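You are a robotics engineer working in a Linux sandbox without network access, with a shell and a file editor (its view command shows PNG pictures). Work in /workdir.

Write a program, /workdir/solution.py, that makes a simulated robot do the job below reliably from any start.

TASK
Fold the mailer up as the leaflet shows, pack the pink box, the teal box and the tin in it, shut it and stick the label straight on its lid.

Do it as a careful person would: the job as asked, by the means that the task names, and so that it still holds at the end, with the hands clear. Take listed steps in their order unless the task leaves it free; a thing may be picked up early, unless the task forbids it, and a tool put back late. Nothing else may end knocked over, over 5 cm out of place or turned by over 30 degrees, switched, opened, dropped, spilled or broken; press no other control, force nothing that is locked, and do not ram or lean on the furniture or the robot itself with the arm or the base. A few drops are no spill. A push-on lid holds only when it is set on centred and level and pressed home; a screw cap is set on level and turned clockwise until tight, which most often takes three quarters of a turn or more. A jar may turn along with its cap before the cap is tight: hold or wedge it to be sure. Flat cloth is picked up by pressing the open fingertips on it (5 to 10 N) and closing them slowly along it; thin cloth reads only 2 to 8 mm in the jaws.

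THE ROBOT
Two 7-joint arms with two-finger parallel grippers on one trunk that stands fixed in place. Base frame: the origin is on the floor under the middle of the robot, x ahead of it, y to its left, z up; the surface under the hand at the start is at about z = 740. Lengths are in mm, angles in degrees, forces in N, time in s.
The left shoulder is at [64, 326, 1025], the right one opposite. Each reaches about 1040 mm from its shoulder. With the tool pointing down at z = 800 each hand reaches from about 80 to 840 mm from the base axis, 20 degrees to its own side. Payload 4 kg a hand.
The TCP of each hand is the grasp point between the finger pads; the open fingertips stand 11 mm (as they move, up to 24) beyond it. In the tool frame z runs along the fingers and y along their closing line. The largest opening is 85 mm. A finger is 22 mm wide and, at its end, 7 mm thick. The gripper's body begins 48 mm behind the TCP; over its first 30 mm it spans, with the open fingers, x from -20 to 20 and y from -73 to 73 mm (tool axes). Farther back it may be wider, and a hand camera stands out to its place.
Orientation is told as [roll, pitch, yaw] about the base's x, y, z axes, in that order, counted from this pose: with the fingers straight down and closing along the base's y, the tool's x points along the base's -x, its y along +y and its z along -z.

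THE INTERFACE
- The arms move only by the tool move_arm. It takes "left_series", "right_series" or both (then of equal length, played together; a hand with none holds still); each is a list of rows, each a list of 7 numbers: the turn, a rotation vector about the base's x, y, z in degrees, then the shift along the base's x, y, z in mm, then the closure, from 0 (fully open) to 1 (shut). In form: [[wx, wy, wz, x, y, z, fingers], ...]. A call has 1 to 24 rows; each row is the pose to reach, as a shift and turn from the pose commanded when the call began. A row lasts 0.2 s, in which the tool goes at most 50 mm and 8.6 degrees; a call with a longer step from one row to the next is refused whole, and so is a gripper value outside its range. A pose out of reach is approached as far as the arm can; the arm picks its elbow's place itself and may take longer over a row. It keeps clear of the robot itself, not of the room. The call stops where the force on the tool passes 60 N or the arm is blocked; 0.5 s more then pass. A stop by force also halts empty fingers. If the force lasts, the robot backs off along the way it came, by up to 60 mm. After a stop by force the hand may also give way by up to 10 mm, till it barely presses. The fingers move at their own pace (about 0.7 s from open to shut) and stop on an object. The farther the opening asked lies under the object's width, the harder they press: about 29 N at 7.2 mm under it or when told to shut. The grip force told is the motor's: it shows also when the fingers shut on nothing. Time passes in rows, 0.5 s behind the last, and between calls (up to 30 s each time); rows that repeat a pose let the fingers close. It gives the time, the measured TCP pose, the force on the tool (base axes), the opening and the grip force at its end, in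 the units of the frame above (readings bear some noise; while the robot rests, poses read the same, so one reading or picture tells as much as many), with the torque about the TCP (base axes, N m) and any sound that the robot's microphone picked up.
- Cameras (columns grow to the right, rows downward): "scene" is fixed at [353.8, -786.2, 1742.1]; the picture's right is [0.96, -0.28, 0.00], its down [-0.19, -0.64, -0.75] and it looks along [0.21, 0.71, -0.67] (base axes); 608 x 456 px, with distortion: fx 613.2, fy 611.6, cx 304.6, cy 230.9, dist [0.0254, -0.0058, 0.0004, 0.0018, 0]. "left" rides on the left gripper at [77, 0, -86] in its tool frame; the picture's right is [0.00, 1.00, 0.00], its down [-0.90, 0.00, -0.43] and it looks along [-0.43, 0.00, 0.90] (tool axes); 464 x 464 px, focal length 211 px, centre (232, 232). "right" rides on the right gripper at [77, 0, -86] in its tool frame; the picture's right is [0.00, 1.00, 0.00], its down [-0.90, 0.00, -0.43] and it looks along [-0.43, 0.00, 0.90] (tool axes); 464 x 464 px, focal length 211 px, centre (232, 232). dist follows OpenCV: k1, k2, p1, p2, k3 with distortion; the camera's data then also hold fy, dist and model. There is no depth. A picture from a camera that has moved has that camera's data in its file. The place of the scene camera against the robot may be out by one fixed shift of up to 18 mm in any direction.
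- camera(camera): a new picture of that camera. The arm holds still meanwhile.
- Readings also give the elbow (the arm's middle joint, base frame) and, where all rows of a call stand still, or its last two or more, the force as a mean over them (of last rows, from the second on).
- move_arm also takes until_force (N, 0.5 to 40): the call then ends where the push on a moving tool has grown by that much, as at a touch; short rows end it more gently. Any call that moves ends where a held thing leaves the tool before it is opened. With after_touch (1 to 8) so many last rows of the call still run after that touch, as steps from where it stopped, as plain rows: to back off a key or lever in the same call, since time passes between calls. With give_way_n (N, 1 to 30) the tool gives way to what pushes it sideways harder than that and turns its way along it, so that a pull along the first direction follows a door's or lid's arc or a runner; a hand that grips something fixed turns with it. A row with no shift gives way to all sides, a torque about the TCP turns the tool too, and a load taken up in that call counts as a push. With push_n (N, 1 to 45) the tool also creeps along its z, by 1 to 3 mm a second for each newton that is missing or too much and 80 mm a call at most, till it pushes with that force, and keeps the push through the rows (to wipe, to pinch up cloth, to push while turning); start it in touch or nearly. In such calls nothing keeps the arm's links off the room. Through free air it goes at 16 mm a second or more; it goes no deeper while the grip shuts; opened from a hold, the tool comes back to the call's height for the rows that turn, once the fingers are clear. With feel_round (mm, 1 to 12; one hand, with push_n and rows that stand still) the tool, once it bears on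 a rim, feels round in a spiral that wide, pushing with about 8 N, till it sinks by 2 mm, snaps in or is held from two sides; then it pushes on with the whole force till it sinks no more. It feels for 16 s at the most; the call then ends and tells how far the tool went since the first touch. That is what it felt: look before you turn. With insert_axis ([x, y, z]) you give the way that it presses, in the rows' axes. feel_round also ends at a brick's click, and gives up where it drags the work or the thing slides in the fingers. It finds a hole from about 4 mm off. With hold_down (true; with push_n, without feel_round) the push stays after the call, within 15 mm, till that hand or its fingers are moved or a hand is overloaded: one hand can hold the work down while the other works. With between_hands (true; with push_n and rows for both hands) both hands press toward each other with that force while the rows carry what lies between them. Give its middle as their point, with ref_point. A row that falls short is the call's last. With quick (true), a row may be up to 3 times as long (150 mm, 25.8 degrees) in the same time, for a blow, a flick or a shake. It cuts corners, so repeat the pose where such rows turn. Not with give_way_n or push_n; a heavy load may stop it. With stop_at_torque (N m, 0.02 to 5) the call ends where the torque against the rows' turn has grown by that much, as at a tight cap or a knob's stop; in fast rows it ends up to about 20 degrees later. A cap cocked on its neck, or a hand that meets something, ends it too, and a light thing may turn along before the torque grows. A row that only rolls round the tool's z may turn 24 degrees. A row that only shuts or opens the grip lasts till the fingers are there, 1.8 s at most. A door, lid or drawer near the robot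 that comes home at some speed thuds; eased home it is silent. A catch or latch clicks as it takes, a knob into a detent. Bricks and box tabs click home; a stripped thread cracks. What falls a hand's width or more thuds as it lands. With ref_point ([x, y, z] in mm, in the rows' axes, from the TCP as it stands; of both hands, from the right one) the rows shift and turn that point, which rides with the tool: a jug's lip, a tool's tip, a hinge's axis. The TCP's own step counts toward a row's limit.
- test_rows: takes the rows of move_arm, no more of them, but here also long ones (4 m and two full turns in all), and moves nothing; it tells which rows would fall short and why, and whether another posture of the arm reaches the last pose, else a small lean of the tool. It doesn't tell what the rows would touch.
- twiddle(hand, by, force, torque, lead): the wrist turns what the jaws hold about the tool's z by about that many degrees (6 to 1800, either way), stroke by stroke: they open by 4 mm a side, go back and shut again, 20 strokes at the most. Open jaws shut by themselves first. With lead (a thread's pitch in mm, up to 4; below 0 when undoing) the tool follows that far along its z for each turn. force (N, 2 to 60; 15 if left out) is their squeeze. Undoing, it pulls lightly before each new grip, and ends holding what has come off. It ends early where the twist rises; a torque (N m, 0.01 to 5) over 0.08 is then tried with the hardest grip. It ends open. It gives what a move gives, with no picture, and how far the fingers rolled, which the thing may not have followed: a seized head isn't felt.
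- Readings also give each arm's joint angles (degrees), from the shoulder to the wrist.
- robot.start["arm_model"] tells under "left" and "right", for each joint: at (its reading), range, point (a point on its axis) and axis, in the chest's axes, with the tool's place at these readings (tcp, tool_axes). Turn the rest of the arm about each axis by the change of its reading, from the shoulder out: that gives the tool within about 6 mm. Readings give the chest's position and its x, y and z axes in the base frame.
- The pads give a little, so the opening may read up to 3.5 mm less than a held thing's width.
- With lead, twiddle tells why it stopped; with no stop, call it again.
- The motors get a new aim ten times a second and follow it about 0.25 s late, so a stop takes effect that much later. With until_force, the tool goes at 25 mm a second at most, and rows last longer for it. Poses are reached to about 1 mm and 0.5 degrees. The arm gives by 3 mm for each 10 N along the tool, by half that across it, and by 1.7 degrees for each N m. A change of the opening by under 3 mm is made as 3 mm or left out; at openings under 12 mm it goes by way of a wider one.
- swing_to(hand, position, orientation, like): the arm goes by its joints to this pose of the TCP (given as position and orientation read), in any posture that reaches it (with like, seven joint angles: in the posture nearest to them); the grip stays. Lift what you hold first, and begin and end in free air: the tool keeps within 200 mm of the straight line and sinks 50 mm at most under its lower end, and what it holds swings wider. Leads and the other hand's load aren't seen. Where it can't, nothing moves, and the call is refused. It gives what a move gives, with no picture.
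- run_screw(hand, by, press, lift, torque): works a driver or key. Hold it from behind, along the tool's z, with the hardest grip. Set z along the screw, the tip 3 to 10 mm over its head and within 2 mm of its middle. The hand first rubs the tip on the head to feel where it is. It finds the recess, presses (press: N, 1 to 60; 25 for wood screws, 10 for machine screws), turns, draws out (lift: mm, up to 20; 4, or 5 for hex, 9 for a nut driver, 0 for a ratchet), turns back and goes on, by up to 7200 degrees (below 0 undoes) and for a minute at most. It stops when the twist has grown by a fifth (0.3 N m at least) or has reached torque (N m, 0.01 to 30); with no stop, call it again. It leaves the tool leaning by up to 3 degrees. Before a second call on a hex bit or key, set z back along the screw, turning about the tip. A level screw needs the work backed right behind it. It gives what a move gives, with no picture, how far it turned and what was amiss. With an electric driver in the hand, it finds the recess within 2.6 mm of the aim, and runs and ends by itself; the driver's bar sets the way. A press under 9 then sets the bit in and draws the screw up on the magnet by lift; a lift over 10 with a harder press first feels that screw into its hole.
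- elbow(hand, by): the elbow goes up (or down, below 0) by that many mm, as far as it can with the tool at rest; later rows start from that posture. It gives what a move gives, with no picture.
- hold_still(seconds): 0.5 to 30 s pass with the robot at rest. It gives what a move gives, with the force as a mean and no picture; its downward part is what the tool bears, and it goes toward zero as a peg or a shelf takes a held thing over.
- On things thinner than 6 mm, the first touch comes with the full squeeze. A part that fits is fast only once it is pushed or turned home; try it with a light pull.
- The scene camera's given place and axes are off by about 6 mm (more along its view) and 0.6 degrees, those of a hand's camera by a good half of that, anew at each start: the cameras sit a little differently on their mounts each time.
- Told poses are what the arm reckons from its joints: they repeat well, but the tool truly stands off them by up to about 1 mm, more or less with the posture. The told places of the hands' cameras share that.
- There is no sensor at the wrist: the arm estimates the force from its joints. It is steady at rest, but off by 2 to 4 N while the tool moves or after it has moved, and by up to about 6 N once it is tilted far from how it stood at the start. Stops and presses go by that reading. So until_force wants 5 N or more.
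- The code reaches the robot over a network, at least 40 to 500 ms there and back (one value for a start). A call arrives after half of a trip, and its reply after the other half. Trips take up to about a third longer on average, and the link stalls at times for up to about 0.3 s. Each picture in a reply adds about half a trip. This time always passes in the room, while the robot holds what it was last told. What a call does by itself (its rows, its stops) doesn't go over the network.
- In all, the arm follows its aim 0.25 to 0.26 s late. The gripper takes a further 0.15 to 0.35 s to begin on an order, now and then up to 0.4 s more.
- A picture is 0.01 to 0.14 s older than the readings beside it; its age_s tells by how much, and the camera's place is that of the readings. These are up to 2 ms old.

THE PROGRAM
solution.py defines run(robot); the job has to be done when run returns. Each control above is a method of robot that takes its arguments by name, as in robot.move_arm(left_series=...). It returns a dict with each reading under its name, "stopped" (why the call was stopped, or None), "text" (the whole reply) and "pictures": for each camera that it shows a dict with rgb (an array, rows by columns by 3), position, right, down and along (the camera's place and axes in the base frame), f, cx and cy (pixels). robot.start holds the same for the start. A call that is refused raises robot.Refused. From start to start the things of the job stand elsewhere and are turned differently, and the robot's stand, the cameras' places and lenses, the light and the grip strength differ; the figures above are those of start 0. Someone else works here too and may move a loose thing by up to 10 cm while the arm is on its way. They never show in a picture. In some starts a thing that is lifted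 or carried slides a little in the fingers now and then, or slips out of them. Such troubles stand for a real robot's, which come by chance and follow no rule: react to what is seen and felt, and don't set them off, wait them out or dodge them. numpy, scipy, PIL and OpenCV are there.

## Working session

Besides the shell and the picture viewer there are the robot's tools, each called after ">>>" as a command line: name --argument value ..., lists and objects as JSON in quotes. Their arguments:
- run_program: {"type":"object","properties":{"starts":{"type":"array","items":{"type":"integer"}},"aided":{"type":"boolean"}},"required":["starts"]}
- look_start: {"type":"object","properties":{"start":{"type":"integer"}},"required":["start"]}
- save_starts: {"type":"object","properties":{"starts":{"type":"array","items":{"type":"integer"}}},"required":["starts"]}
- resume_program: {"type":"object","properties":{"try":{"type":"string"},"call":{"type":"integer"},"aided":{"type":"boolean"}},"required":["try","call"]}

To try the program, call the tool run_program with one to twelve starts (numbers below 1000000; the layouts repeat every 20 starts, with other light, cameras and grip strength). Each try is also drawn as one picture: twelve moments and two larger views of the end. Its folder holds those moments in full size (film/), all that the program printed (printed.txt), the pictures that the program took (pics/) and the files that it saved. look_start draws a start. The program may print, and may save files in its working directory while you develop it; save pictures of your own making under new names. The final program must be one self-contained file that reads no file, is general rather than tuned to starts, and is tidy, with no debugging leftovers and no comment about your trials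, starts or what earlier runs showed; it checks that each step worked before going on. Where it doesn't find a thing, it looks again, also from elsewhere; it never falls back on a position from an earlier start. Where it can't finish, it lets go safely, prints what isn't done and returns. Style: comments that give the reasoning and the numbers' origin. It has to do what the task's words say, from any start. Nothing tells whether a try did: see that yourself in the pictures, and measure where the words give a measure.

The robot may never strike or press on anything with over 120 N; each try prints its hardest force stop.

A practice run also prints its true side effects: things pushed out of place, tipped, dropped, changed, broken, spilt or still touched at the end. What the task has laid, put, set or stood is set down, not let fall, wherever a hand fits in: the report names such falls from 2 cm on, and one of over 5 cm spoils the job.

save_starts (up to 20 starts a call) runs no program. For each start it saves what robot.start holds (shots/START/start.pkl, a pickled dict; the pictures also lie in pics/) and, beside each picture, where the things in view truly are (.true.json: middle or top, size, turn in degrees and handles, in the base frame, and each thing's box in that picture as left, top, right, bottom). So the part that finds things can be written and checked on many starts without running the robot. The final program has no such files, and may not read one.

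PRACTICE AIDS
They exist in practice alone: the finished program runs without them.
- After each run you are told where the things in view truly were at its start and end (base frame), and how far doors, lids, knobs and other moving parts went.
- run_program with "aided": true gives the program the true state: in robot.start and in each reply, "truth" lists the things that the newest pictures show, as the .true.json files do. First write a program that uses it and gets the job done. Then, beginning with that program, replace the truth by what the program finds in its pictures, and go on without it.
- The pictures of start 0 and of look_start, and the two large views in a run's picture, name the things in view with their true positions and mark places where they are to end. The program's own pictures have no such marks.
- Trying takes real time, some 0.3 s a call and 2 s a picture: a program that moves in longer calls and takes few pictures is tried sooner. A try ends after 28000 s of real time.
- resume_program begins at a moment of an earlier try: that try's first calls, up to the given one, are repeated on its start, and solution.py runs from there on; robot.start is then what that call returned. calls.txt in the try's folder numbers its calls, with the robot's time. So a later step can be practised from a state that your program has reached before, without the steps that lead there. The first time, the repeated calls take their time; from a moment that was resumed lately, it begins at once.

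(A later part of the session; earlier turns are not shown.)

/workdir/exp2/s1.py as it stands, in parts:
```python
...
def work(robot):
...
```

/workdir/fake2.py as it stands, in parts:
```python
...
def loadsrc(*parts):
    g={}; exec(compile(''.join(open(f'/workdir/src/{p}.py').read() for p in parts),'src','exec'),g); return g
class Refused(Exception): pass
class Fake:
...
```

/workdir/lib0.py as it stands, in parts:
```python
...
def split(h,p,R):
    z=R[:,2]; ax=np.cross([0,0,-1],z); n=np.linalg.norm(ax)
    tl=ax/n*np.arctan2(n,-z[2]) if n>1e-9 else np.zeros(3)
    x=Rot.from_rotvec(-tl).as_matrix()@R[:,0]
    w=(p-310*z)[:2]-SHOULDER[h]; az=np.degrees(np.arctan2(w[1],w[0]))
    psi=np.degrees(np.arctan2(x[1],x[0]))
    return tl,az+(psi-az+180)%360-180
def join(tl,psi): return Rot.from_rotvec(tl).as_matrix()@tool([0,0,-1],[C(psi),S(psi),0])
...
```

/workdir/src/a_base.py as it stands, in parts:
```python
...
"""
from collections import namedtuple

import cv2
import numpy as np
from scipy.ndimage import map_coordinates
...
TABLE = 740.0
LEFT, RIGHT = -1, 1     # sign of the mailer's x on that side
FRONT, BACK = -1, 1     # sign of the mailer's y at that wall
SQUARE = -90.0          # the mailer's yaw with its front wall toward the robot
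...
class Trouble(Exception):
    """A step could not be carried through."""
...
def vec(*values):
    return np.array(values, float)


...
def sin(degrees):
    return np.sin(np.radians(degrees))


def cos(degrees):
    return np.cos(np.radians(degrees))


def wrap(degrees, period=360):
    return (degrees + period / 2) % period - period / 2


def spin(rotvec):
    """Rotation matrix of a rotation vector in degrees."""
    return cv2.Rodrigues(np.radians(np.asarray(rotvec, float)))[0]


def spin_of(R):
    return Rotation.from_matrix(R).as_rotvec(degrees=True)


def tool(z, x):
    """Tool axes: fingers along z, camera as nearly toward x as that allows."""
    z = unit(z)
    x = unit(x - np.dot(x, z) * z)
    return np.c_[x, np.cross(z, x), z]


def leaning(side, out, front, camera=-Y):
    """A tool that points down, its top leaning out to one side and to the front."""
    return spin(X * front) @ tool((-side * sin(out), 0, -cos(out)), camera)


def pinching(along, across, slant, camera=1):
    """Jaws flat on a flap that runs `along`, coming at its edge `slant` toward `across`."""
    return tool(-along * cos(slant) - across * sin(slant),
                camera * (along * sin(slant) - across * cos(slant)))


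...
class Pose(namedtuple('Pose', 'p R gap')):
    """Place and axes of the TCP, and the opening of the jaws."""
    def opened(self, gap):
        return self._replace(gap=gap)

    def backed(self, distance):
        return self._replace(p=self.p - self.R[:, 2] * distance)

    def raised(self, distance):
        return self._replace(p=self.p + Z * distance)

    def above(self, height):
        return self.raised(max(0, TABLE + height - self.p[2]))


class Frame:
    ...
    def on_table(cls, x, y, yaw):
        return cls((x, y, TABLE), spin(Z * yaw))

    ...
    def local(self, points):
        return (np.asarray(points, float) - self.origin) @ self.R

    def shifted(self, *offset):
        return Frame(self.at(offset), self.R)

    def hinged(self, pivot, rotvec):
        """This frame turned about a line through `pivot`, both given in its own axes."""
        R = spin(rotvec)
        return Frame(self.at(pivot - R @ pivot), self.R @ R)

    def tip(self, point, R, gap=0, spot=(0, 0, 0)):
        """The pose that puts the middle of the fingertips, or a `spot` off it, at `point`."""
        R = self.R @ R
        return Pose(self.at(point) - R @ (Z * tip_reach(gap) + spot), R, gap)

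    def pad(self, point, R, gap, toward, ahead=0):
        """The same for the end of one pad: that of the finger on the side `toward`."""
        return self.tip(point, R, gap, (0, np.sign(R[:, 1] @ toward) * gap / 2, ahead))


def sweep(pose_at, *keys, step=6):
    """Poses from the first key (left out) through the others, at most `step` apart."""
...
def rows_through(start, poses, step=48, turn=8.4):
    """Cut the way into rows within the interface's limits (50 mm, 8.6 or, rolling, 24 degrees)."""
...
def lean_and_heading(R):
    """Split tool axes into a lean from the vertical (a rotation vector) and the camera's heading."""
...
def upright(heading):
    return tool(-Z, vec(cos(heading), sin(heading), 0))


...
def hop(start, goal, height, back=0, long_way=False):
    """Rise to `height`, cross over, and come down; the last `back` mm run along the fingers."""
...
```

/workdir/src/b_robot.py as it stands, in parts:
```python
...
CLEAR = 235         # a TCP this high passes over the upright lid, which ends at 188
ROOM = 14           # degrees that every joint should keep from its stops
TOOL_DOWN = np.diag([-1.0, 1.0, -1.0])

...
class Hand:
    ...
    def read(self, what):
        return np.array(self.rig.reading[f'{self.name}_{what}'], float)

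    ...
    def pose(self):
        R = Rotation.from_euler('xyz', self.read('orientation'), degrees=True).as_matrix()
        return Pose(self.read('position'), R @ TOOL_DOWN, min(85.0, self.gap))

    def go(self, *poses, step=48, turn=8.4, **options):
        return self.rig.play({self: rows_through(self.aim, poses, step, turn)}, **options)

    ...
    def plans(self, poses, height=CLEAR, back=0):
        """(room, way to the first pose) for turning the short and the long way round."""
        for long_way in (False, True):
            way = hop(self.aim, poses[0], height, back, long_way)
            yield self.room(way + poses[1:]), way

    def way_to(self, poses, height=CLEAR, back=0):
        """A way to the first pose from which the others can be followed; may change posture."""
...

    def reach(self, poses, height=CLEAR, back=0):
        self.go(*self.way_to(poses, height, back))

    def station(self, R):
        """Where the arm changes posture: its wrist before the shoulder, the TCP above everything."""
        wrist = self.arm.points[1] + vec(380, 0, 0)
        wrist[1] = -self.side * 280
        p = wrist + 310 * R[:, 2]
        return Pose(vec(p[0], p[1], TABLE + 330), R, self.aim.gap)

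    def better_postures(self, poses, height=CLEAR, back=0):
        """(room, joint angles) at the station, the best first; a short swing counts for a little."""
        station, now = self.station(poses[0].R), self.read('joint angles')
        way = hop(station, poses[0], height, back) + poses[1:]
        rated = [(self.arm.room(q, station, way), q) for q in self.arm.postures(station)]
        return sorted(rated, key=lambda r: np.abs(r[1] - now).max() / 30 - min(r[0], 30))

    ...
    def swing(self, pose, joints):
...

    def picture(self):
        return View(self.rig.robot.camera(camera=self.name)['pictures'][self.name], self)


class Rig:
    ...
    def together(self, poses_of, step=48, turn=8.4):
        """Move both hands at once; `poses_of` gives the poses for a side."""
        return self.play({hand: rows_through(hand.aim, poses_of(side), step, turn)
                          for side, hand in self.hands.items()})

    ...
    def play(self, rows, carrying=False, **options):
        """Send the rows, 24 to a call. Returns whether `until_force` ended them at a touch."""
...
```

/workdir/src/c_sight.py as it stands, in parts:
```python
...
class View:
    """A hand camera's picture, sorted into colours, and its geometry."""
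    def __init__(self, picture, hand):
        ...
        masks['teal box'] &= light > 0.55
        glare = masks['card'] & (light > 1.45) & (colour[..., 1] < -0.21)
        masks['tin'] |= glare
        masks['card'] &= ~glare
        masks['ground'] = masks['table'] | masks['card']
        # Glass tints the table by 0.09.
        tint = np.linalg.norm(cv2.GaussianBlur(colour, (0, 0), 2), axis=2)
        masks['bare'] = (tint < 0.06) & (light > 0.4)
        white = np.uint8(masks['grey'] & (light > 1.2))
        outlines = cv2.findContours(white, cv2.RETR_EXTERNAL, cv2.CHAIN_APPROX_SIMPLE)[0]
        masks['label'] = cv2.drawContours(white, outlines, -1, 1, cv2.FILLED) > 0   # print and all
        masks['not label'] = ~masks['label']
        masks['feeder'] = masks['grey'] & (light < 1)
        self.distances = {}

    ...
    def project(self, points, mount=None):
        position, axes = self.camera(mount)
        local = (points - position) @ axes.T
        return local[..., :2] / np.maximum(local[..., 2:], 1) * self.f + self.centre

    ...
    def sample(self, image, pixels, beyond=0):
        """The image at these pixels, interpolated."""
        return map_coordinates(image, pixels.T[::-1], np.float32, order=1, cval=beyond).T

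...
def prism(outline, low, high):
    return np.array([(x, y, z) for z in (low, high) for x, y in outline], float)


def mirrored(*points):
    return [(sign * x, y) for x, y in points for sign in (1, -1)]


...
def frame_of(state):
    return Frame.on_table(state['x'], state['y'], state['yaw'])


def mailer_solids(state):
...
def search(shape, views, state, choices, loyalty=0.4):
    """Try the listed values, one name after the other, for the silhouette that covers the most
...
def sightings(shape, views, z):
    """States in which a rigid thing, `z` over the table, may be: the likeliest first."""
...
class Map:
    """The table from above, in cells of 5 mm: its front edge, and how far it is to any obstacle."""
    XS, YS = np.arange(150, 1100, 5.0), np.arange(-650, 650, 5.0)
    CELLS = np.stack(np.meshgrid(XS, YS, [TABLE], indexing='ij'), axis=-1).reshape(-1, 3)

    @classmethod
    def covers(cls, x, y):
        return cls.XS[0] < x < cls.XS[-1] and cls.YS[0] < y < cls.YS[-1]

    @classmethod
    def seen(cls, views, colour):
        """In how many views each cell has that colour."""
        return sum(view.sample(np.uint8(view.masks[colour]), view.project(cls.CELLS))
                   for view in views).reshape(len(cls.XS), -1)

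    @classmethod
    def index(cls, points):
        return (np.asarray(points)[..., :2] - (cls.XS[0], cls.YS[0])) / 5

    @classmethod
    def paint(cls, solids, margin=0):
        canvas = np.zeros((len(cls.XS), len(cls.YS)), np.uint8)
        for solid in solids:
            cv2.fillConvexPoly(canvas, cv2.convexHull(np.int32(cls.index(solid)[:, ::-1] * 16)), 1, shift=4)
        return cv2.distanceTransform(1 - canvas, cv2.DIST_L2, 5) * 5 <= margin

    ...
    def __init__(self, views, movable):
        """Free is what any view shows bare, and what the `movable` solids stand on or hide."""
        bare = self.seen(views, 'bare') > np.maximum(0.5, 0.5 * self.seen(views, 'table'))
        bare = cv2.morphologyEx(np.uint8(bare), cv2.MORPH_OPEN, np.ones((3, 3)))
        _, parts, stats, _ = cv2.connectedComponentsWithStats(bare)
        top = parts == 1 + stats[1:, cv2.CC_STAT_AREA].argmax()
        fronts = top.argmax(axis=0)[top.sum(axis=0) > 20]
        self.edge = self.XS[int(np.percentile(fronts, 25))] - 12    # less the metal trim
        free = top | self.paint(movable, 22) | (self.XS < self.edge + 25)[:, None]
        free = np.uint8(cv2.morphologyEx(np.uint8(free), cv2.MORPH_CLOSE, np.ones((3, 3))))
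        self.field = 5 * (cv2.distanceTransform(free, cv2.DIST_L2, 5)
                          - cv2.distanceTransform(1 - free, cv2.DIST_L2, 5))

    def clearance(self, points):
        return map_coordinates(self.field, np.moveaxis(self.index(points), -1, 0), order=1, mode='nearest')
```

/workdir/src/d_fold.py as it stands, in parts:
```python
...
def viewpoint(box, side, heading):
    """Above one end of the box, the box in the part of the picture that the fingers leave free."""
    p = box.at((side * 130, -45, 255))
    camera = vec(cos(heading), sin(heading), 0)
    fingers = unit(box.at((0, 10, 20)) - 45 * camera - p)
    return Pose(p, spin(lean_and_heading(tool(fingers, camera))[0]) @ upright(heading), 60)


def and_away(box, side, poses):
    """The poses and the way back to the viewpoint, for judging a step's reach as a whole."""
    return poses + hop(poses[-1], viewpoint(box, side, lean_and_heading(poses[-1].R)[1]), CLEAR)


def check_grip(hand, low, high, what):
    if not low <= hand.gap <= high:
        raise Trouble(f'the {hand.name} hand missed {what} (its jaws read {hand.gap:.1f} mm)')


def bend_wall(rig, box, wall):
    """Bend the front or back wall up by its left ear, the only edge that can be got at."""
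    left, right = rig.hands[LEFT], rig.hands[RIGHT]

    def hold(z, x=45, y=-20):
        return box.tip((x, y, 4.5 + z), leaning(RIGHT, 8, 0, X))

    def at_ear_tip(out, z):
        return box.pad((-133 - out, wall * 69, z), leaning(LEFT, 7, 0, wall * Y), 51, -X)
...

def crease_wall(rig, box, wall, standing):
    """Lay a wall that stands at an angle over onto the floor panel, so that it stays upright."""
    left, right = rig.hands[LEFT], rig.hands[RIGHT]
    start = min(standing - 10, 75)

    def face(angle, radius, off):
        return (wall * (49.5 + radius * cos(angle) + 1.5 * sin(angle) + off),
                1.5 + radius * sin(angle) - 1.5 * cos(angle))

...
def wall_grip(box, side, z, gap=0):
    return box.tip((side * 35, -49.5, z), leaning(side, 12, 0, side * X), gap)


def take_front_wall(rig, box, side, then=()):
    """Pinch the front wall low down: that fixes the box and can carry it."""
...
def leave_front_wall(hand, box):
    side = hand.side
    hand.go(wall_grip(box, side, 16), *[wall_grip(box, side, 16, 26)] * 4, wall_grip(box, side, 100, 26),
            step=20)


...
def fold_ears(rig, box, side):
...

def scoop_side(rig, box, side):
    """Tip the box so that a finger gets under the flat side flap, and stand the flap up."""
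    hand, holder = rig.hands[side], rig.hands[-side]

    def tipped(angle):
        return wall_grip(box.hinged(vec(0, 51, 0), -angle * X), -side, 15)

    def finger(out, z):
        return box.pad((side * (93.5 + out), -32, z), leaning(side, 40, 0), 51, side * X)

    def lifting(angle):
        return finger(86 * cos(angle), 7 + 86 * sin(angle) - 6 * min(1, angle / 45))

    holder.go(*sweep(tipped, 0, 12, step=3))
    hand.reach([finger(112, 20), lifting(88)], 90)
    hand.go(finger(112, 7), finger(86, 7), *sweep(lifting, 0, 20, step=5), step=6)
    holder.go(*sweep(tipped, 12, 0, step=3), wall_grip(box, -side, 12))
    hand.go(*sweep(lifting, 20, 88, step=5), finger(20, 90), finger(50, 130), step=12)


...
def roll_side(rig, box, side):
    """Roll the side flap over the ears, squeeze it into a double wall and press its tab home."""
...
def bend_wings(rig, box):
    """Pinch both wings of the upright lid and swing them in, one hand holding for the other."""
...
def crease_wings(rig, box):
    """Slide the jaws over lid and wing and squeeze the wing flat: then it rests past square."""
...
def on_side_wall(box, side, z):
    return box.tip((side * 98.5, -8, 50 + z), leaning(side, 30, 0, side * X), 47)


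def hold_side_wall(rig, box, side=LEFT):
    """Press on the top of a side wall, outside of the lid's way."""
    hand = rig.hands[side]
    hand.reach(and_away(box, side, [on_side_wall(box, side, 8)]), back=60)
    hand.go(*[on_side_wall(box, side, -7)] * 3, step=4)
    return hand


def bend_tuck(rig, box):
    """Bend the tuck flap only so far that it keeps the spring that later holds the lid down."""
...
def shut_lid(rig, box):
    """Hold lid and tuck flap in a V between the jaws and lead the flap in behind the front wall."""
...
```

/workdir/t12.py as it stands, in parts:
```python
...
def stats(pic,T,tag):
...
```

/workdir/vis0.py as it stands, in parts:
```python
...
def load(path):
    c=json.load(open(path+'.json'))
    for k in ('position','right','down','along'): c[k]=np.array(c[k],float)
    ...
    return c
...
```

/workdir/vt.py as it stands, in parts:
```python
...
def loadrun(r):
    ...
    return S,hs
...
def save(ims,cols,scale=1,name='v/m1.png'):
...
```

```bash
cd /workdir; python3 - <<'E'
s=open('src/c_sight.py').read()
a=s.index("        _, parts, stats, _ = cv2.connectedComponentsWithStats(bare)"); b=s.index("        free = np.uint8(cv2.morphologyEx")
s=s[:a]+'''        _, parts, stats, _ = cv2.connectedComponentsWithStats(bare | self.paint(movable, 22))
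        top = parts == 1 + stats[1:, cv2.CC_STAT_AREA].argmax()
        fronts = (top & bare).argmax(axis=0)[(top & bare).sum(axis=0) > 20]
        self.edge = self.XS[int(np.percentile(fronts, 25))] - 12    # less the metal trim
        free = top | (self.XS < self.edge + 25)[:, None]
'''+s[b:]
s=s.replace("white = np.uint8(masks['grey'] & (light > 1.2))","white = np.uint8(masks['grey'] & (light > 1.1))")
open('src/c_sight.py','w').write(s)

s=open('src/d_fold.py').read()
a=s.index("def bend_wall("); b=s.index("def crease_wall(")
s=s[:a]+'''class Ear(namedtuple('Ear', 'box side wall camera', defaults=[1])):
    """Poses for work on an ear, the only edge of the flat blank that is easy to get hold of."""

    def holding(self, z, x=45, y=-20):
        """For the other hand, on the floor panel."""
        return self.box.tip((-self.side * x, y, 4.5 + z), leaning(-self.side, 8, 0, -self.side * X))

    def at_end(self, out, z):
        R = leaning(self.side, 7, 0, self.camera * self.wall * Y)
        return self.box.pad((self.side * (133 + out), self.wall * 69, z), R, 51, self.side * X)

    def lifting(self):
        """The pad presses 5 mm into the 43 mm long ear's end and takes it along by friction."""
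        def at(angle):
            return self.at_end(38 * cos(angle) - 43, 38 * sin(angle) + min(3, 0.3 * angle))

        return [self.at_end(8, 8), self.at_end(7, 0), at(0), *sweep(at, 0, 80, step=5), self.at_end(-30, 58)]

    def pinch(self, wall_angle, ear_angle=0, gap=0, slant=68, out=0, sink=0):
        along = vec(0, self.wall * cos(wall_angle), sin(wall_angle))
        across = self.side * X * cos(ear_angle) + np.cross(self.wall * X, along) * sin(ear_angle)
        point = vec(self.side * (90 + out), self.wall * 49.5, 1.5 - sink) + 17 * across + 21 * along
        return self.box.tip(point, pinching(along, across, slant, self.camera), gap)


def take_ear(hand, ear, flat, slant, then=()):
    """Pinch an ear upright, lifting it first if it is `flat`. The other hand stays on the floor panel."""
    holder = hand.rig.hands[-hand.side]
    around, shut = ear.pinch(0, 80, 76, slant, out=4), ear.pinch(0, 80, 0, slant)
    holder.reach([ear.holding(10), ear.holding(70)])
    holder.go(ear.holding(-9), step=6)
    if flat:
        lift = ear.lifting()
        regrip = hop(lift[-1], around, 70, back=35)
        hand.reach([*lift, *regrip, *then])
        hand.go(*lift[1:3], step=3)
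        hand.go(*lift[3:], step=10)
        hand.go(*regrip)
    else:
        hand.reach([around, *then], back=35)
    hand.go(*[shut] * 5)
    check_grip(hand, 1.6, 4.6, 'the ear')


def bend_wall(rig, box, wall, flat):
    """Bend the front or back wall up by its left ear."""
    left, right, ear = rig.hands[LEFT], rig.hands[RIGHT], Ear(box, LEFT, wall)
    # The ear is straightened as the wall rises, which keeps the wrist off the table.
    rise = sweep(ear.pinch, (0, 80), (5, 65), (35, 45), (65, 20), (85, 0))
    over = sweep(lambda angle: ear.pinch(angle, sink=1), 85, 124)
    loose = ear.pinch(72, gap=17)
    leave = sweep(ear.pinch, 124, 72) + [loose] * 4 + [loose.backed(60).raised(10)]
    take_ear(left, ear, flat, 68, and_away(box, LEFT, rise + over + leave))
    left.go(*rise)
    right.go(ear.holding(70), ear.holding(120, 215, -35))
    left.go(*over, *over[-1:] * 8, *leave, step=15)


'''+s[b:]
open('src/d_fold.py','w').write(s)

s=open('src/b_robot.py').read()
s=s.replace('''    def reach(self, poses, height=CLEAR, back=0):''','''    def best_room(self, poses, height=CLEAR):
        """The room that `reach` could get for these poses, in this posture or another."""
        if any(np.linalg.norm(pose.p - 310 * pose.R[:, 2] - self.arm.points[1]) > 735 for pose in poses):
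            return -90.0    # the wrist is farther from the shoulder than the arm is long
        room = max(room for room, _ in self.plans(poses, height))
        return room if room >= ROOM else max([room] + [r for r, _ in self.better_postures(poses, height)])

    def reach(self, poses, height=CLEAR, back=0):''')
s=s.replace('''    def picture(self):''','''    def parking(self):
        """The way out to the hand's own side, clear of the other arm's work."""
        heading = lean_and_heading(self.aim.R)[1]
        return hop(self.aim, Pose(vec(470, -self.side * 360, TABLE + 300), upright(heading), 60), CLEAR)

    def withdraw(self):
        """Let go of whatever the jaws are on, and back out along the fingers."""
        loose = self.pose.opened(min(85, self.gap + 16))
        for poses in ([loose] * 5, [loose.backed(50)], [loose.backed(50).above(CLEAR)]):
            with suppress(Trouble):
                self.go(*poses, step=20)

    def picture(self):''')
open('src/b_robot.py','w').write(s)
s=open('src/a_base.py').read()
s=s.replace("from collections import namedtuple\n","from collections import namedtuple\nfrom contextlib import suppress\nfrom itertools import product\n")
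open('src/a_base.py','w').write(s)
E
cat > src/e_move.py <<'E'
# ------------------------------------------------------ making room, moving the blank
#
# Outlines, in the mailer's frame, of what the hands sweep while they fold: below the height
# of the label feeder, and below that of the things to be packed (with a lane behind the lid).

HANDS_ZONE = prism([(-385, -105), (-385, 105), (-265, 138), (215, 135), (275, 118), (302, 16),
                    (302, -50), (270, -195), (200, -235), (-265, -135)], 0, 1)
LOW_ZONES = [prism(mirrored((275, -130), (275, 130)), 0, 1), prism(mirrored((165, 0), (165, 300)), 0, 1)]
HUB = vec(0, 35, 0)     # middle of the smallest circle round the blank, close to its centre of mass


def rim(solids):
    """Points round what the solids cover of the table, 15 mm apart."""
    contours = cv2.findContours(np.uint8(Map.paint(solids)), cv2.RETR_EXTERNAL, cv2.CHAIN_APPROX_NONE)[0]
    j, i = np.vstack(contours)[::3, 0].T
    return np.c_[Map.XS[i], Map.YS[j], np.full(len(i), TABLE)]


def crowding(table, points):
    """Grows as the points come within 20 mm of an obstacle, and fast once they are in it."""
    return (np.maximum(0, 20 - table.clearance(points)) ** 2).sum(axis=-1)


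def work_place(table, state, items, xs, ideal):
    """Where the mailer should lie: clear of obstacles, with few items in the way, near the `ideal`.

    Both arms reach all that they have to with the box between 20 mm right and 100 mm left.
    """
    square = Frame.on_table(*ideal, SQUARE)
    outline = square.local(rim([square.at(HANDS_ZONE),
                                *mailer_solids({**state, 'x': ideal[0], 'y': ideal[1], 'yaw': SQUARE})]))

    def cost(place):
        box = Frame.on_table(*place, SQUARE)
        taken = Map.paint([box.at(zone) for zone in LOW_ZONES], 35)
        return (crowding(table, box.at(outline)) / 10 + np.abs(np.subtract(place, ideal)) @ (1, 0.2)
                + 8 * sum(Map.holds(taken, item) for item in items.values()))

    x, y = min(product(xs, range(-20, 101, 10)), key=cost)
    return Frame.on_table(x, y, SQUARE)


def route(table, state, goal):
    """Frames that lead the mailer to the goal: straight, or turning it where there is room."""
    box = frame_of(state)
    outline = box.local(rim(mailer_solids(state))) - HUB
    start, turn = np.r_[box.at(HUB)[:2], state['yaw']], wrap(SQUARE - state['yaw'])
    ways = []
    for turn in (turn, turn - 360 * np.sign(turn)):
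        end = np.r_[goal.at(HUB)[:2], start[2] + turn]
        ways.append([start, end])
        for x, y in product(np.arange(table.edge + 45, 680, 25), range(-120, 170, 25)):
            ways.append([start, (x, y, start[2]), (x, y, end[2]), end])

    def stops(keys):
        return np.array(sweep(vec, *np.array(keys) * (1, 1, 3), step=15)) / (1, 1, 3)

    def cost(keys):
        x, y, yaw = stops(keys).T[..., None]
        points = np.stack([x + cos(yaw) * outline[:, 0] - sin(yaw) * outline[:, 1],
                           y + sin(yaw) * outline[:, 0] + cos(yaw) * outline[:, 1]], axis=-1)
        return len(x) + crowding(table, points).sum() / 100

    return [Frame.on_table(*stop).shifted(*-HUB) for stop in stops(min(ways, key=cost))]


def choose_ear(rig, table, state, items, walls, frames):
    """The hand and ear with which the blank gets farthest along the frames, and how many it passes."""
    box = frame_of(state)

    def drawback(choice):
        hand, ear = choice
        end, held = ear.at_end(0, 0).p, ear.holding(0).p
        room = min([table.clearance(end[None])[0]]
                   + [np.hypot(item['x'] - end[0], item['y'] - end[1]) for item in items.values()])
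        return (10 * max(0, 60 - room)                                  # for the open finger
                + max(0, 60 + hand.side * (end[1] - held[1]))           # arms should not cross
                - 100 * (state['ear', ear.side, ear.wall] > 30) - 40 * (ear.side == LEFT))

    choices = sorted([(hand, Ear(box, side, wall, camera)) for hand, side, wall, camera
                      in product(rig.hands.values(), (LEFT, RIGHT), walls, (1, -1))], key=drawback)
    choices = [choice for choice in choices if drawback(choice) < max(100, drawback(choices[0]) + 1)]
    for share in (1, 0.7, 0.4, 0.2):
        count = max(1, round(share * len(frames)))
        for hand, ear in choices:
            poses = [ear._replace(box=frame).pinch(0, 80, slant=90) for frame in [box] + frames[:count]]
            if (hand.best_room(ear.lifting()[::9] + poses) > 8
                    and rig.hands[-hand.side].best_room([ear.holding(0)]) > 8):
                return hand, ear, count
    raise Trouble('no ear of the blank can be reached')


def drag_by_ear(hand, ear, flat, frames):
    """Pressed fingertips would hold the blank to the table as fast as to themselves: it needs a handle."""
    holder = hand.rig.hands[-hand.side]
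    way = [ear._replace(box=frame).pinch(0, 80, slant=90) for frame in frames]
    take_ear(hand, ear, flat, 90, way)
    holder.go(*holder.parking())
    hand.go(*way, *[way[-1].opened(44)] * 4, way[-1].opened(44).raised(70))


def drag_by_wall(rig, box, frames):
    way = [wall_grip(frame, RIGHT, 16) for frame in frames]
    hand = take_front_wall(rig, box, RIGHT, way)
    hand.go(*way)
    leave_front_wall(hand, frames[-1])


E
cat > src/f_items.py <<'E'
# -------------------------------------------------------------------------- packing
#
# The left hand does it, its jaws closing along the box. It leans 12 degrees to the front and
# takes each thing a little before its middle, to keep off the upright lid.

SLOTS = {'pink box': (-46, 19, 8), 'teal box': (46, 19, 8), 'tin': (0, -12, 5)}   # x, y, grip's offset
SKIM = 36   # things travel this high: over the others (24), yet too low to come to harm


def item_grip(frame, lean, offset, z=0, gap=30):
    """On a thing that stands `z` over the frame. Asking for 30 mm gives the full squeeze."""
    return frame.tip((0, -offset, 11 + z), leaning(LEFT, 0, lean), 42).opened(gap)


def grip_frames(table, name, item, others):
    """The frames in which the jaws fit the thing, the best first: room beside it, the arm straight on."""
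    shoulder = np.degrees(np.arctan2(item['y'] - 330, item['x'] - 60)) - 90
    yaws = (shoulder + vec(15, -30, 60) if name == 'tin'
            else shoulder + wrap(item['yaw'] - shoulder + vec(0, 90), 180))

    def drawback(frame):
        fingers = frame.at([(side * 42, y, 0) for side in (LEFT, RIGHT) for y in (-18, 4)])
        room = min([table.clearance(fingers).min() - 12]
                   + [np.linalg.norm(fingers - frame_of(other).origin, axis=1).min() - 32 for other in others])
        return 10 * max(0, -room) + abs(wrap(spin_of(frame.R)[2] - shoulder - 10))

    return sorted([Frame.on_table(item['x'], item['y'], yaw).shifted(0, 0, item['z']) for yaw in yaws],
                  key=drawback)


def carry_item(hand, name, grip, way):
    """Take the thing, carry it along the poses, and set it down at the last one by touch."""
    hand.go(grip.opened(66).backed(45), grip.opened(66), step=24)
    hand.go(*[grip] * 5)
    check_grip(hand, 37, 47, f'the {name}')
    hand.go(*way[:-1], step=40, carrying=True)
    check_grip(hand, 37, 47, f'the {name}')
    if hand.go(way[-1], until_force=12, carrying=True) and hand.aim.p[2] > way[-1].p[2] + 12:
        hand.go(way[-2], *way[:-2][::-1], step=40, carrying=True)
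        hand.go(grip, until_force=12, carrying=True)
        raise Trouble(f'the {name} met something on its way down, and was put back')
    loose = hand.aim.opened(52)
    hand.go(*[loose] * 4, loose.raised(90), step=20)


def free_spot(table, taken, item):
    """The nearest place that is out of the way and in easy reach of the left hand."""
    reach = np.hypot(Map.CELLS[:, 0] - 60, Map.CELLS[:, 1] - 330)
    good = ((table.field.ravel() > 58) & ~taken.ravel() & (Map.CELLS[:, 0] > table.edge + 50)
            & (reach > 370) & (reach < 730) & (Map.CELLS[:, 1] > 150))
    if not good.any():
        raise Trouble('there is no free place on the table')
    spots = Map.CELLS[good]
    return spots[np.linalg.norm(spots - frame_of(item).origin, axis=1).argmin()]


E
cat > src/g_label.py <<'E'
# ------------------------------------------------------------------------ the label
#
# Its frame has x along the lines of print and y toward the feeder. The 20 mm in front of
# the feeder's bar are free to take and bend easily.

FEEDER_TOP = 75.5
LID_TOP = 53
LABEL_PLACE = (19, 1.5, 0)  # the leaflet shows it right of the lid's middle


class LabelGrip(namedtuple('LabelGrip', 'skew camera')):
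    """A pinch at the label's left front corner, from where it peels with some 5 N.

    Pulled at its middle it holds with over 20 N, which would tip the feeder.
    """

    def at(self, frame, height, pitch, gap=0, pulled=0, off=0, ahead=0):
        bend = spin(-X * pitch)
        R = bend @ spin(-Z * self.skew) @ tool(Y, self.camera * X)
        return frame.tip(vec(-31, -10 + ahead, height) + bend @ vec(0, -12 - pulled, off), R, gap)

    def peeling(self, feeder):
        def at(*values, **options):
            return self.at(feeder, FEEDER_TOP, *values, **options)

        return [at(25, 24, off=-2), at(25), *sweep(at, 25, 68, step=5), at(68, pulled=12), at(68, pulled=75)]

    def laying(self, place):
        """The far edge, 40 mm from the bend, touches first and stays put while the rest comes down."""
        def at(z):
            return self.at(place, LID_TOP + z, 30, ahead=40 - np.sqrt(40 ** 2 - min(z, 20) ** 2))

        return [at(50), at(24), *sweep(at, 24, 5, step=4)]


def choose_label_grip(rig, feeder, place):
    best = (4, None, None)
    for side, skew, camera in [*product([LEFT], (30, 15, 40), (-1, 1)),
                               *product([RIGHT], (15, 0, -15, 30), (1, -1))]:
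        hand, grip = rig.hands[side], LabelGrip(skew, camera)
        room = hand.best_room(grip.peeling(feeder) + grip.laying(place), 190)
        best = max(best, (room, hand, grip), key=lambda choice: choice[0])
        if room >= ROOM:
            break
    if best[1] is None:
        raise Trouble('the label cannot be reached')
    return best[1:]


def peel_label(hand, grip, feeder):
    around, shut, *bend, free, up = grip.peeling(feeder)
    hand.go(around, step=8)
    hand.go(*[shut] * 5)
    hand.go(*bend)
    hand.go(free, step=1.5)
    hand.go(up, step=20)


def lay_label(hand, grip, place, shown):
    """Lay it on the lid; the other hand holds it there while the finger under it slides out."""
    presser = hand.rig.hands[-hand.side]

    def pressing(z):
        return shown.tip((22, 16, LID_TOP + 2 + z), leaning(presser.side, 30, -5, presser.side * X))

    over, *down = grip.laying(place)
    presser.reach([pressing(70), pressing(-6)], 190)
    hand.go(over, *down, step=5)
    presser.go(pressing(10))
    presser.go(*[pressing(-6)] * 4, step=4)
    loose = grip.at(place, LID_TOP + 5, 30, 10, off=5)
    hand.go(*[loose] * 5, loose.backed(40), step=3)
    hand.go(loose.backed(40).raised(60))
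    presser.go(pressing(90))


def press_label(hand, place):
    """Dab it all over, the edge that was held last; rubbing would drag the box along."""
    def at(x, y, z):
        return place.tip((x, y, LID_TOP + z), leaning(hand.side, 0, 0))

    dabs = [at(x * way, y, z) for y, way in ((20, 1), (0, -1), (-20, 1))
            for x in (-28, -9.5, 9.5, 28) for z in (14, 2, -6, -6, 14)]
    hand.reach(dabs[::5], 130)
    hand.go(*dabs, dabs[-1].raised(70))


E
python3 - <<'E'
s=open('/workdir/src/c_sight.py').read()
s=s.replace('''    @classmethod
    def blank(cls''','''    @classmethod
    def holds(cls, painted, state):
        i, j = np.int32(cls.index((state['x'], state['y'])))
        return painted[i, j]

    @classmethod
    def blank(cls''')
open('/workdir/src/c_sight.py','w').write(s.rstrip('\n')+'\n\n\n')
for p in ('a_base','b_robot','d_fold'):
    s=open(f'/workdir/src/{p}.py').read(); open(f'/workdir/src/{p}.py','w').write(s.rstrip('\n')+'\n\n\n')
E
python3 - <<'E'
import json
print([t for t in json.load(open('/workdir/start0/pics/000_scene.json')).items()][:12])
E
grep -n "label" runs/051*/printed.txt | head -3; ls start0 start0/pics
```

```text
[('position', [353.8, -786.2, 1742.1]), ('right', [0.9588, -0.2842, 0.0]), ('down', [-0.1895, -0.6392, -0.7453]), ('along', [0.2118, 0.7146, -0.6667]), ('f', 613.2), ('cx', 304.6), ('cy', 230.9), ('fy', 611.6), ('dist', [0.0254, -0.0058, 0.0004, 0.0018, 0]), ('model', 'radial'), ('age_s', 0.103)]
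3:at label (0.0, 0.0, 76.0, 0, 0) tip [-31.2 -21.5  78.2] F [1.4 3.1 1.1] gap 23.6
4:shut label (0.0, 1.0, 80.0, 0, 0) tip [-31.1 -20.5  80.9] F [0.1 2.8 0.3] gap 0.4
5:68 label (1.0, 4.0, 85.0, 0, 0) tip [-31.  -14.8  86.7] F [-1.   1.2  0.4] gap 0.4
start0:
pics

start0/pics:
000_left.json
000_left.png
000_right.json
000_right.png
000_scene.json
000_scene.png
```

```bash
cd /workdir; python3 - <<'E'
s=open('src/d_fold.py').read()
s=s.replace('''def scoop_side(rig, box, side):
    """Tip the box so that a finger gets under the flat side flap, and stand the flap up."""''','''def scoop_side(rig, box, side, held):
    """Tip the box, gripped when it lay at `held`, so that a finger gets under the side flap; raise that."""''')
s=s.replace("return wall_grip(box.hinged(vec(0, 51, 0), -angle * X), -side, 15)","return wall_grip(held.hinged(vec(0, 51, 0), -angle * X), -side, 15)").replace("wall_grip(box, -side, 12))","wall_grip(held, -side, 12))")
open('src/d_fold.py','w').write(s)
s=open('src/e_move.py').read()
s=s.replace("mirrored((165, 0), (165, 300))","mirrored((185, 0), (185, 300))")
open('src/e_move.py','w').write(s)
s=open('src/f_items.py').read()
s=s.replace('''    hand.go(grip.opened(66).backed(45), grip.opened(66), step=24)
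''','''    hand.go(grip.opened(66).backed(32))
    if hand.go(grip.opened(66), until_force=12):
        raise Trouble(f'a finger met something beside the {name}')
''')
open('src/f_items.py','w').write(s)
s=open('src/g_label.py').read()
s=s.replace('''        return [at(50), at(24), *sweep(at, 24, 5, step=4)]
''','''        return [self.at(place, LID_TOP + 100, 68), at(50), at(24), *sweep(at, 24, 5, step=4)]
''')
s=s.replace('''    over, *down = grip.laying(place)
''','').replace("hand.go(over, *down, step=5)","hand.go(*grip.laying(place)[1:], step=5)")
s=s.replace('''def lay_label(''','''def label_in_hand(view, place):
    """Where to aim so that the label, as it sits in the fingers over the lid, lands on `place`."""
    tilted = place.shifted(0, 40 - np.sqrt(40 ** 2 - 20 ** 2), LID_TOP + 50).hinged(vec(0, -10, 0), -X * 30)

    def offset(state):
        return Frame((state['x'], state['y'], 0), spin(Z * state['yaw']))

    shape = LABEL._replace(solids=lambda state: [tilted.at(offset(state).at(SHEET))])
    state = search(shape, [view], {'x': 0, 'y': 0, 'yaw': 0},
                   [(name, range(-15, 16, 3)) for name in ('x', 'y', 'yaw') * 2])
    state, quality = fit(shape, [view], state, POSE_DOUBT)
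    if quality < 0.4:
        raise Trouble('the label is not in the fingers')
    return Frame(place.at(offset(state).local(np.zeros(3))), place.R @ offset(state).R.T)


def lay_label(''')
open('src/g_label.py','w').write(s)
E
cat > src/h_job.py <<'E'
# -------------------------------------------------------------------------- the job

BOTH = (LEFT, RIGHT)
OVERVIEWS = ((600, 260, 10), (470, 200, 0), (620, 380, 25), (620, 140, 25))   # x, sideways, lean


class Job:
    def __init__(self, robot):
        self.rig = Rig(robot)
        self.hands = self.rig.hands
        self.state = None       # the mailer's place and the angles of its creases
        self.items, self.label, self.table = {}, None, None
        self.first_place = self.place = None
        self.packed = []

    @property
    def box(self):
        return frame_of(self.state)

    # Looking

    def pictures(self, sides, pose_of, height=CLEAR):
        hands = [self.hands[side] for side in sides]
        ways = {hand: hand.way_to([pose_of(hand)], height) for hand in hands}
        self.rig.play({hand: rows_through(hand.aim, way) for hand, way in ways.items()})
        return [hand.picture() for hand in hands]

    def overviews(self, views=()):
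        """More and more pictures of the whole table, from one place after another."""
        for x, y, lean in OVERVIEWS:
            views = [*views, *self.pictures(BOTH, lambda hand: Pose(
                vec(x, -hand.side * y, TABLE + 340), spin(-Y * lean) @ upright(0), 85))]
            yield views

    def survey(self):
        """Find everything, and fit the cameras' mounts to the blank seen from all round."""
        views = [View(self.rig.robot.start['pictures'][hand.name], hand) for hand in self.hands.values()]
        self.rig.together(lambda side: [self.hands[side].aim.above(330)])
        for hand in self.hands.values():
            hand.swing(hand.station(upright(0)), HOME)
        for views in self.overviews(views):
            self.state, quality = fit(MAILER, views, Map.blank(views), POSE_DOUBT)
            if quality > 0.4:
                break
        else:
            raise Trouble('the flat mailer is not to be seen')
        x, y, _ = self.box.at(HUB)
        spot = Frame.on_table(min(x, 620), y, SQUARE)
        # Turning tells a shift of the camera from one of the blank; height tells it from a tilt.
        views += self.pictures(BOTH, lambda hand: Pose(spot.at((hand.side * 130, -50, 150)), upright(0), 85))
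        views += self.pictures(BOTH, lambda hand: viewpoint(spot, hand.side, -hand.side * 90))
        views += self.pictures(BOTH, lambda hand: Pose(spot.at((hand.side * 130, 40, 150)), upright(180), 85))
        self.state, quality = fit(MAILER, views, self.state, POSE_DOUBT, list(self.hands.values()))
        if quality < 0.6:
            raise Trouble('the pictures of the mailer do not agree')
        self.label = self.find_label(views)
        self.items = {name: self.find_item(name, views) for name in ITEMS}
        self.table = Map(views, mailer_solids(self.state) + self.item_solids())

    def find(self, what, shape, z, views, plausible=lambda state, views: True):
        for views in chain([views], self.overviews()):
            for state in sightings(shape, views, z):
                if plausible(state, views):
                    return state
        raise Trouble(f'the {what} is not to be seen')

    def find_item(self, name, views):
        return self.find(name, SHAPES[name], 0, views)

    def find_label(self, views):
        def on_feeder(state, views):
            top = frame_of(state).at([(x, y, FEEDER_TOP) for x in (-40, 0, 40) for y in (50, 90)])
            return max(view.sample(np.uint8(view.masks['feeder']), view.project(top)).mean()
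                       for view in views) > 0.8

        return self.find('label', LABEL, FEEDER_TOP, views, on_feeder)

    def item_solids(self, but=None):
        return [SHAPES[name].solids(item)[0] for name, item in self.items.items() if name != but]

    def look(self, sides=BOTH, expect=()):
        """Fit the mailer anew. The creases in `expect` have just been worked and may stand anywhere."""
        expect = dict(expect)
        creases = [(name, range(0, 111, 10)) for name in expect]
        doubt = {**POSE_DOUBT, **{name: 15 if name in expect else 2 for name in PANELS}}
        guess = {**self.state, **expect}
        spot = Frame.on_table(min(guess['x'], 620), guess['y'], SQUARE)
        for turn in (0, 60, -120):
            views = self.pictures(sides, lambda hand: viewpoint(
                spot, hand.side, lean_and_heading(hand.aim.R)[1] + turn))
            for span in (16, 120):      # near where it was; failing that, wherever it was moved
                places = [(name, guess[name] + np.linspace(-span, span, 17) * scale)
                          for name, scale in (('x', 1), ('y', 1), ('yaw', 0.5))]
                state = search(MAILER, views, guess, (places + creases) * (1 if span == 16 else 3))
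                state, quality = fit(MAILER, views, state, doubt)
                if quality > 0.6:
                    self.state = state
                    return views
        raise Trouble('the mailer is not to be seen')

    # Doing and checking

    def attempt(self, what, act, sides=BOTH):
        """Run an action; if it goes wrong, the hands at work let go and back out."""
        try:
            act()
            return True
        except Trouble as trouble:
            print(f'While trying to {what}: {trouble}')
            for side in sides:
                self.hands[side].withdraw()
            return False

    def fold(self, what, act, least, expect, sides=BOTH):
        """Do it until the creases stand at their `least` angles; `expect` is how they usually rest."""
        for _ in range(3):
            went_well = self.attempt(what, act, sides)
            self.look(sides, expect if went_well else {name: self.state[name] for name in expect})
            if all(self.state[name] >= angle for name, angle in least.items()):
                return
        raise Trouble(f'could not {what}')

    def park(self, *sides):
        self.rig.play({self.hands[side]: rows_through(self.hands[side].aim, self.hands[side].parking())
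                       for side in sides})

    def lies_at(self, goal, near):
        return (np.linalg.norm(self.box.origin - goal.origin) < near
                and abs(wrap(self.state['yaw'] - SQUARE)) < near / 2)

    # Making room

    def handle_item(self, name, leans, offset, way_of):
        """Look at the thing from close by, take it, and set it down at the end of its way."""
        hand = self.hands[LEFT]
        others = [item for other, item in self.items.items() if other != name]
        for _ in range(4):
            item = self.items[name]
            for lean, frame in product(leans, grip_frames(self.table, name, item, others)):
                grip = item_grip(frame, lean, offset)
                poses = [grip.opened(66).backed(120), grip, *way_of(frame, lean)]
                if hand.best_room(poses) > 6:
                    break
            else:
                raise Trouble(f'the {name} is out of reach')
            hand.reach(poses)
            now = self.items[name] = self.find_item(name, [hand.picture()])
            turned = 0 if name == 'tin' else wrap(now['yaw'] - item['yaw'], 90)
            if np.hypot(now['x'] - item['x'], now['y'] - item['y']) < 12 and abs(turned) < 12:
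                frame = Frame(frame_of(now).origin + Z * now['z'], spin(Z * turned) @ frame.R)
                return carry_item(hand, name, item_grip(frame, lean, offset), way_of(frame, lean))
        raise Trouble(f'the {name} does not stay put')

    def clear(self, solids):
        """Move the things that lie on these solids' ground, or too far out to be packed from there."""
        taken = Map.paint(solids, 45)

        def in_the_way(name):
            item = self.items[name]
            return Map.holds(taken, item) or np.hypot(item['x'] - 60, item['y'] - 330) > 760

        for _ in range(3 * len(ITEMS)):
            name = next(filter(in_the_way, ITEMS), None)
            if name is None:
                return
            spot = free_spot(self.table, Map.paint(solids, 55) | Map.paint(self.item_solids(name), 68),
                             self.items[name])

            def way(frame, lean):
                there = Frame(spot, frame.R)
                return [item_grip(frame, lean, 0, SKIM), item_grip(there, lean, 0, SKIM),
                        item_grip(there, lean, 0, -1)]

            self.park(RIGHT)
            self.attempt(f'move the {name} aside', lambda: self.handle_item(name, (12, 25, 38), 0, way), [LEFT])
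            self.items[name] = self.find_item(name, [self.hands[LEFT].picture()])
        raise Trouble('could not clear a place for the mailer')

    def bring_to(self, goal, walls):
        """Drag the mailer there by an ear of one of these walls, which still lie flat."""
        for _ in range(6):
            if self.lies_at(goal, 8):
                return
            frames = route(self.table, self.state, goal)
            own = [self.box.local(solid) for solid in mailer_solids(self.state)]
            self.clear([frame.at(solid) for frame in frames for solid in own]
                       + [frame.at(zone) for frame in (goal, self.place) for zone in LOW_ZONES])
            self.park(*BOTH)
            hand, ear, count = choose_ear(self.rig, self.table, self.state, self.items, walls, frames)
            name = ('ear', ear.side, ear.wall)
            if self.attempt('drag the mailer',
                            lambda: drag_by_ear(hand, ear, self.state[name] < 30, frames[:count])):
                end = frames[count - 1]
                self.state.update(x=end.origin[0], y=end.origin[1], yaw=spin_of(end.R)[2])
            self.look(expect={name: 50})
        raise Trouble('could not bring the mailer to its place')

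    def lay_out(self):
        """The back wall is worked from behind, so the mailer lies nearer for that than for the rest."""
        edge, standing = self.table.edge, {**self.state, 'back': 90}
        self.place = work_place(self.table, standing, self.items,
                                np.arange(max(545, edge + 55), max(585, edge + 60), 10), (565, 30))
        nearest = max(470, edge + 35)
        self.first_place = work_place(self.table, self.state, self.items,
                                      np.arange(nearest, max(541, nearest + 1), 10), (520, self.place.origin[1]))
        self.clear([frame.at(zone) for frame in (self.first_place, self.place) for zone in LOW_ZONES])
        self.bring_to(self.first_place, (BACK, FRONT))

    def keep_in_place(self):
        if not self.lies_at(self.place, 20):
            frames = route(self.table, self.state, self.place)
            if self.attempt('put the box back', lambda: drag_by_wall(self.rig, self.box, frames)):
                self.state.update(x=self.place.origin[0], y=self.place.origin[1], yaw=SQUARE)
            self.look()

    # Folding

    def raise_wall(self, wall):
        name = 'back' if wall == BACK else 'front'
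        left, right = ('ear', LEFT, wall), ('ear', RIGHT, wall)
        self.fold(f'bend the {name} wall up',
                  lambda: bend_wall(self.rig, self.box, wall, self.state[left] < 30),
                  {name: 45}, {name: 67, left: 20})
        self.fold(f'crease the {name} wall', lambda: crease_wall(self.rig, self.box, wall, self.state[name]),
                  {name: 80}, {name: 89, left: 15, right: min(self.state[right], 20)})

    def raise_back_wall(self):
        self.raise_wall(BACK)

    def raise_front_wall(self):
        self.bring_to(self.place, (FRONT,))
        self.raise_wall(FRONT)

    def close_side(self, side):
        rig, holder = self.rig, self.hands[-side]
        ears = [('ear', side, wall) for wall in (BACK, FRONT)]
        outer, top, inner = (('outer', side), ('top', side), ('inner', side))
        self.keep_in_place()
        for _ in range(3):
            held = self.box
            if self.attempt('hold the front wall', lambda: take_front_wall(rig, held, holder.side)):
                break
            self.look()
        else:
            raise Trouble('could not hold the front wall')
        self.fold('fold the ears in', lambda: fold_ears(rig, self.box, side),
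                  dict.fromkeys(ears, 55), dict.fromkeys(ears, 83), [side])
        self.fold('lift the side flap', lambda: scoop_side(rig, self.box, side, held),
                  {outer: 18}, {outer: 33}, [side])
        self.fold('roll the side wall', lambda: roll_side(rig, self.box, side),
                  {outer: 80, top: 60, inner: 60}, dict.fromkeys((outer, top, inner), 90), [side])
        leave_front_wall(holder, held)
        self.state.update(dict.fromkeys(ears, 90))
        self.look()

    def close_sides(self):
        for side in BOTH:
            self.close_side(side)

    def pack(self):
        self.keep_in_place()
        self.park(RIGHT)
        for name, (x, y, offset) in SLOTS.items():
            def way(frame, lean):
                beside, slot = self.box.shifted(-215, -10, 0), self.box.shifted(x, y, 3)
                return [item_grip(frame, lean, offset, z) for frame, z
                        in ((frame, SKIM), (beside, SKIM), (beside, 61), (slot, 58), (slot, -1))]

            for _ in range(4):
                self.attempt(f'pack the {name}', lambda: self.handle_item(name, (12,), offset, way), [LEFT])
                views = self.look([LEFT])
                if self.inside(name, views):
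                    del self.items[name]
                    break
                self.items[name] = self.find_item(name, views)
            else:
                raise Trouble(f'could not pack the {name}')

    def inside(self, name, views):
        """Whether half of the thing's top or more shows between the walls."""
        spots = self.box.at([(x, y, 25) for x in range(-84, 85, 3) for y in range(-48, 49, 3)])
        return max(view.sample(np.uint8(view.masks[name]), view.project(spots)).sum()
                   for view in views) * 3 ** 2 > 750

    def shut(self):
        rig, wings = self.rig, [('wing', side) for side in BOTH]
        self.keep_in_place()
        self.look()
        self.fold('bend the wings in', lambda: bend_wings(rig, self.box),
                  dict.fromkeys(wings, 45), dict.fromkeys(wings, 67))
        self.fold('crease the wings', lambda: crease_wings(rig, self.box),
                  dict.fromkeys(wings, 82), dict.fromkeys(wings, 97))
        holder, held = hold_side_wall(rig, self.box), self.box
        self.fold('bend the tuck flap', lambda: bend_tuck(rig, self.box), {'tuck': 30}, {'tuck': 46}, [RIGHT])
        self.fold('shut the lid', lambda: shut_lid(rig, self.box), {'lid': 83},
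                  {'lid': 90, 'tuck': 90}, [RIGHT])
        holder.go(on_side_wall(held, LEFT, 5), on_side_wall(held, LEFT, 120))
        self.state.update(dict.fromkeys(wings, 90))
        self.look(expect={'lid': 90})
        if self.state['lid'] < 83:
            raise Trouble('the lid has come open again')

    # Labelling

    def label_place(self):
        return self.box.shifted(*LABEL_PLACE)

    def move_label(self):
        close = frame_of(self.label).tip((0, -30, 180), leaning(RIGHT, 0, 15), 85)
        self.label = self.find_label(self.pictures([RIGHT], lambda hand: close))
        feeder, place = frame_of(self.label), self.label_place()
        self.park(*BOTH)
        hand, grip = choose_label_grip(self.rig, feeder, place)
        hand.reach(grip.peeling(feeder) + grip.laying(place), 190, back=40)
        peel_label(hand, grip, feeder)
        hand.go(*grip.laying(place)[:2])
        view, = self.pictures([-hand.side], lambda other: viewpoint(self.box, other.side, -other.side * 90))
        lay_label(hand, grip, label_in_hand(view, place), place)

    def label_on_lid(self):
        place = self.label_place()
        return next((state for state in sightings(LABEL, self.look(), LID_TOP - 1)
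                     if np.linalg.norm(frame_of(state).origin - place.origin) < 50), None)

    def stick_label(self):
        for _ in range(3):
            self.attempt('move the label', self.move_label)
            label = self.label_on_lid()
            if label:
                break
        else:
            raise Trouble('could not get the label onto the lid')
        self.park(LEFT)
        press_label(self.hands[RIGHT], Frame.on_table(label['x'], label['y'], label['yaw']))
        label = self.label_on_lid()
        if not label or abs(wrap(label['yaw'] - self.state['yaw'], 180)) > 6:
            raise Trouble('the label does not lie straight on the lid')


def run(robot):
    job = Job(robot)
    steps = [('find the things', job.survey), ('lay the blank out', job.lay_out),
             ('raise the back wall', job.raise_back_wall), ('raise the front wall', job.raise_front_wall),
             ('close the sides', job.close_sides), ('pack the things', job.pack),
             ('shut the lid', job.shut), ('stick the label on', job.stick_label)]
    try:
        while steps:
            steps[0][1]()
            del steps[0]
        print('The mailer is folded, packed, shut and labelled.')
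    except Trouble as trouble:
        print(f'Stopped: {trouble}. Not done: {", ".join(what for what, _ in steps)}.')
        for hand in job.hands.values():
            hand.withdraw()
    with suppress(Trouble):
        job.park(*BOTH)
E
python3 - <<'E'
s=open('/workdir/src/a_base.py').read().replace("import product","import chain, product"); open('/workdir/src/a_base.py','w').write(s)
s=open('/workdir/src/b_robot.py').read().replace("TOOL_DOWN = ","HOME = vec(-25, 14, -42, 90, 10, 80, -17)   # elbow up and out, every joint far from its stops\nTOOL_DOWN = ",1); open('/workdir/src/b_robot.py','w').write(s)
E
cat > t16.py <<'E'
from vt import *
import fake2
G=loadsrc('a_base','b_robot','c_sight','d_fold','e_move','f_items','g_label','h_job'); globals().update({k:v for k,v in G.items() if k[0]!='_'})
ims=[]
for r in sys.argv[1:]:
    S,hs=loadrun(r); V=[View(s['pic'],hs[s['cam']]) for s in S if s['tag'] in ('start','far','calib')]
    f=fake2.Fake(G,int(r.split('start')[1]),q={'left':HOME,'right':HOME}); job=Job(f)
    job.state,q=fit(MAILER,V,Map.blank(V),POSE_DOUBT,list(hs.values())); job.items={n:job.find_item(n,V) for n in ITEMS}; job.label=job.find_label(V)
    job.table=T=Map(V,mailer_solids(job.state)+job.item_solids()); t=time.time()
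    B=work_place(T,{**job.state,'back':90},job.items,np.arange(max(545,T.edge+55),585,10),(565,30)); A=work_place(T,job.state,job.items,np.arange(max(470,T.edge+35),541,10),(520,B.origin[1])); t1=time.time()
    fr=route(T,job.state,A); t2=time.time(); h,ear,c=choose_ear(job.rig,T,job.state,job.items,(1,-1),fr); t3=time.time()
    hl,gl=choose_label_grip(job.rig,frame_of(job.label),B.shifted(19,1.5,0))
    print(r,T.edge,A.origin[:2],B.origin[:2],len(fr),h.name,ear[1:],c,hl.name,gl,np.round([t1-t,t2-t1,t3-t2,time.time()-t3],1))
    im=np.clip(128+T.field*4,0,255).astype(np.uint8); im=np.dstack([im]*3); im[T.field<0,0]=200
    own=[job.box.local(s) for s in mailer_solids(job.state)]
    im[Map.paint([F.at(s) for F in fr for s in own]),2]//=2; im[Map.paint(mailer_solids(job.state)+job.item_solids()),1]//=2; im[Map.paint([B.at(HANDS_ZONE)]),0]//=2
    ims.append(cv2.resize(im[::-1,::-1],None,fx=2,fy=2,interpolation=0))
save(ims,3)
E
python3 t16.py 052_start1 052_start6 052_start15
```

```text
052_start1 303.0 [470.  50.] [565.  40.] 34 right (-1, 1, 1) 34 right LabelGrip(skew=30, camera=1) [0.1 0.3 0.2 3.7]
052_start6 453.0 [518.  30.] [565.  30.] 33 right (-1, 1, 1) 7 right LabelGrip(skew=15, camera=1) [0.  0.1 1.8 1.7]
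052_start15 453.0 [518.  10.] [565.  10.] 12 left (-1, -1, 1) 12 right LabelGrip(skew=15, camera=1) [0.1 0.1 0.1 0.3]
```

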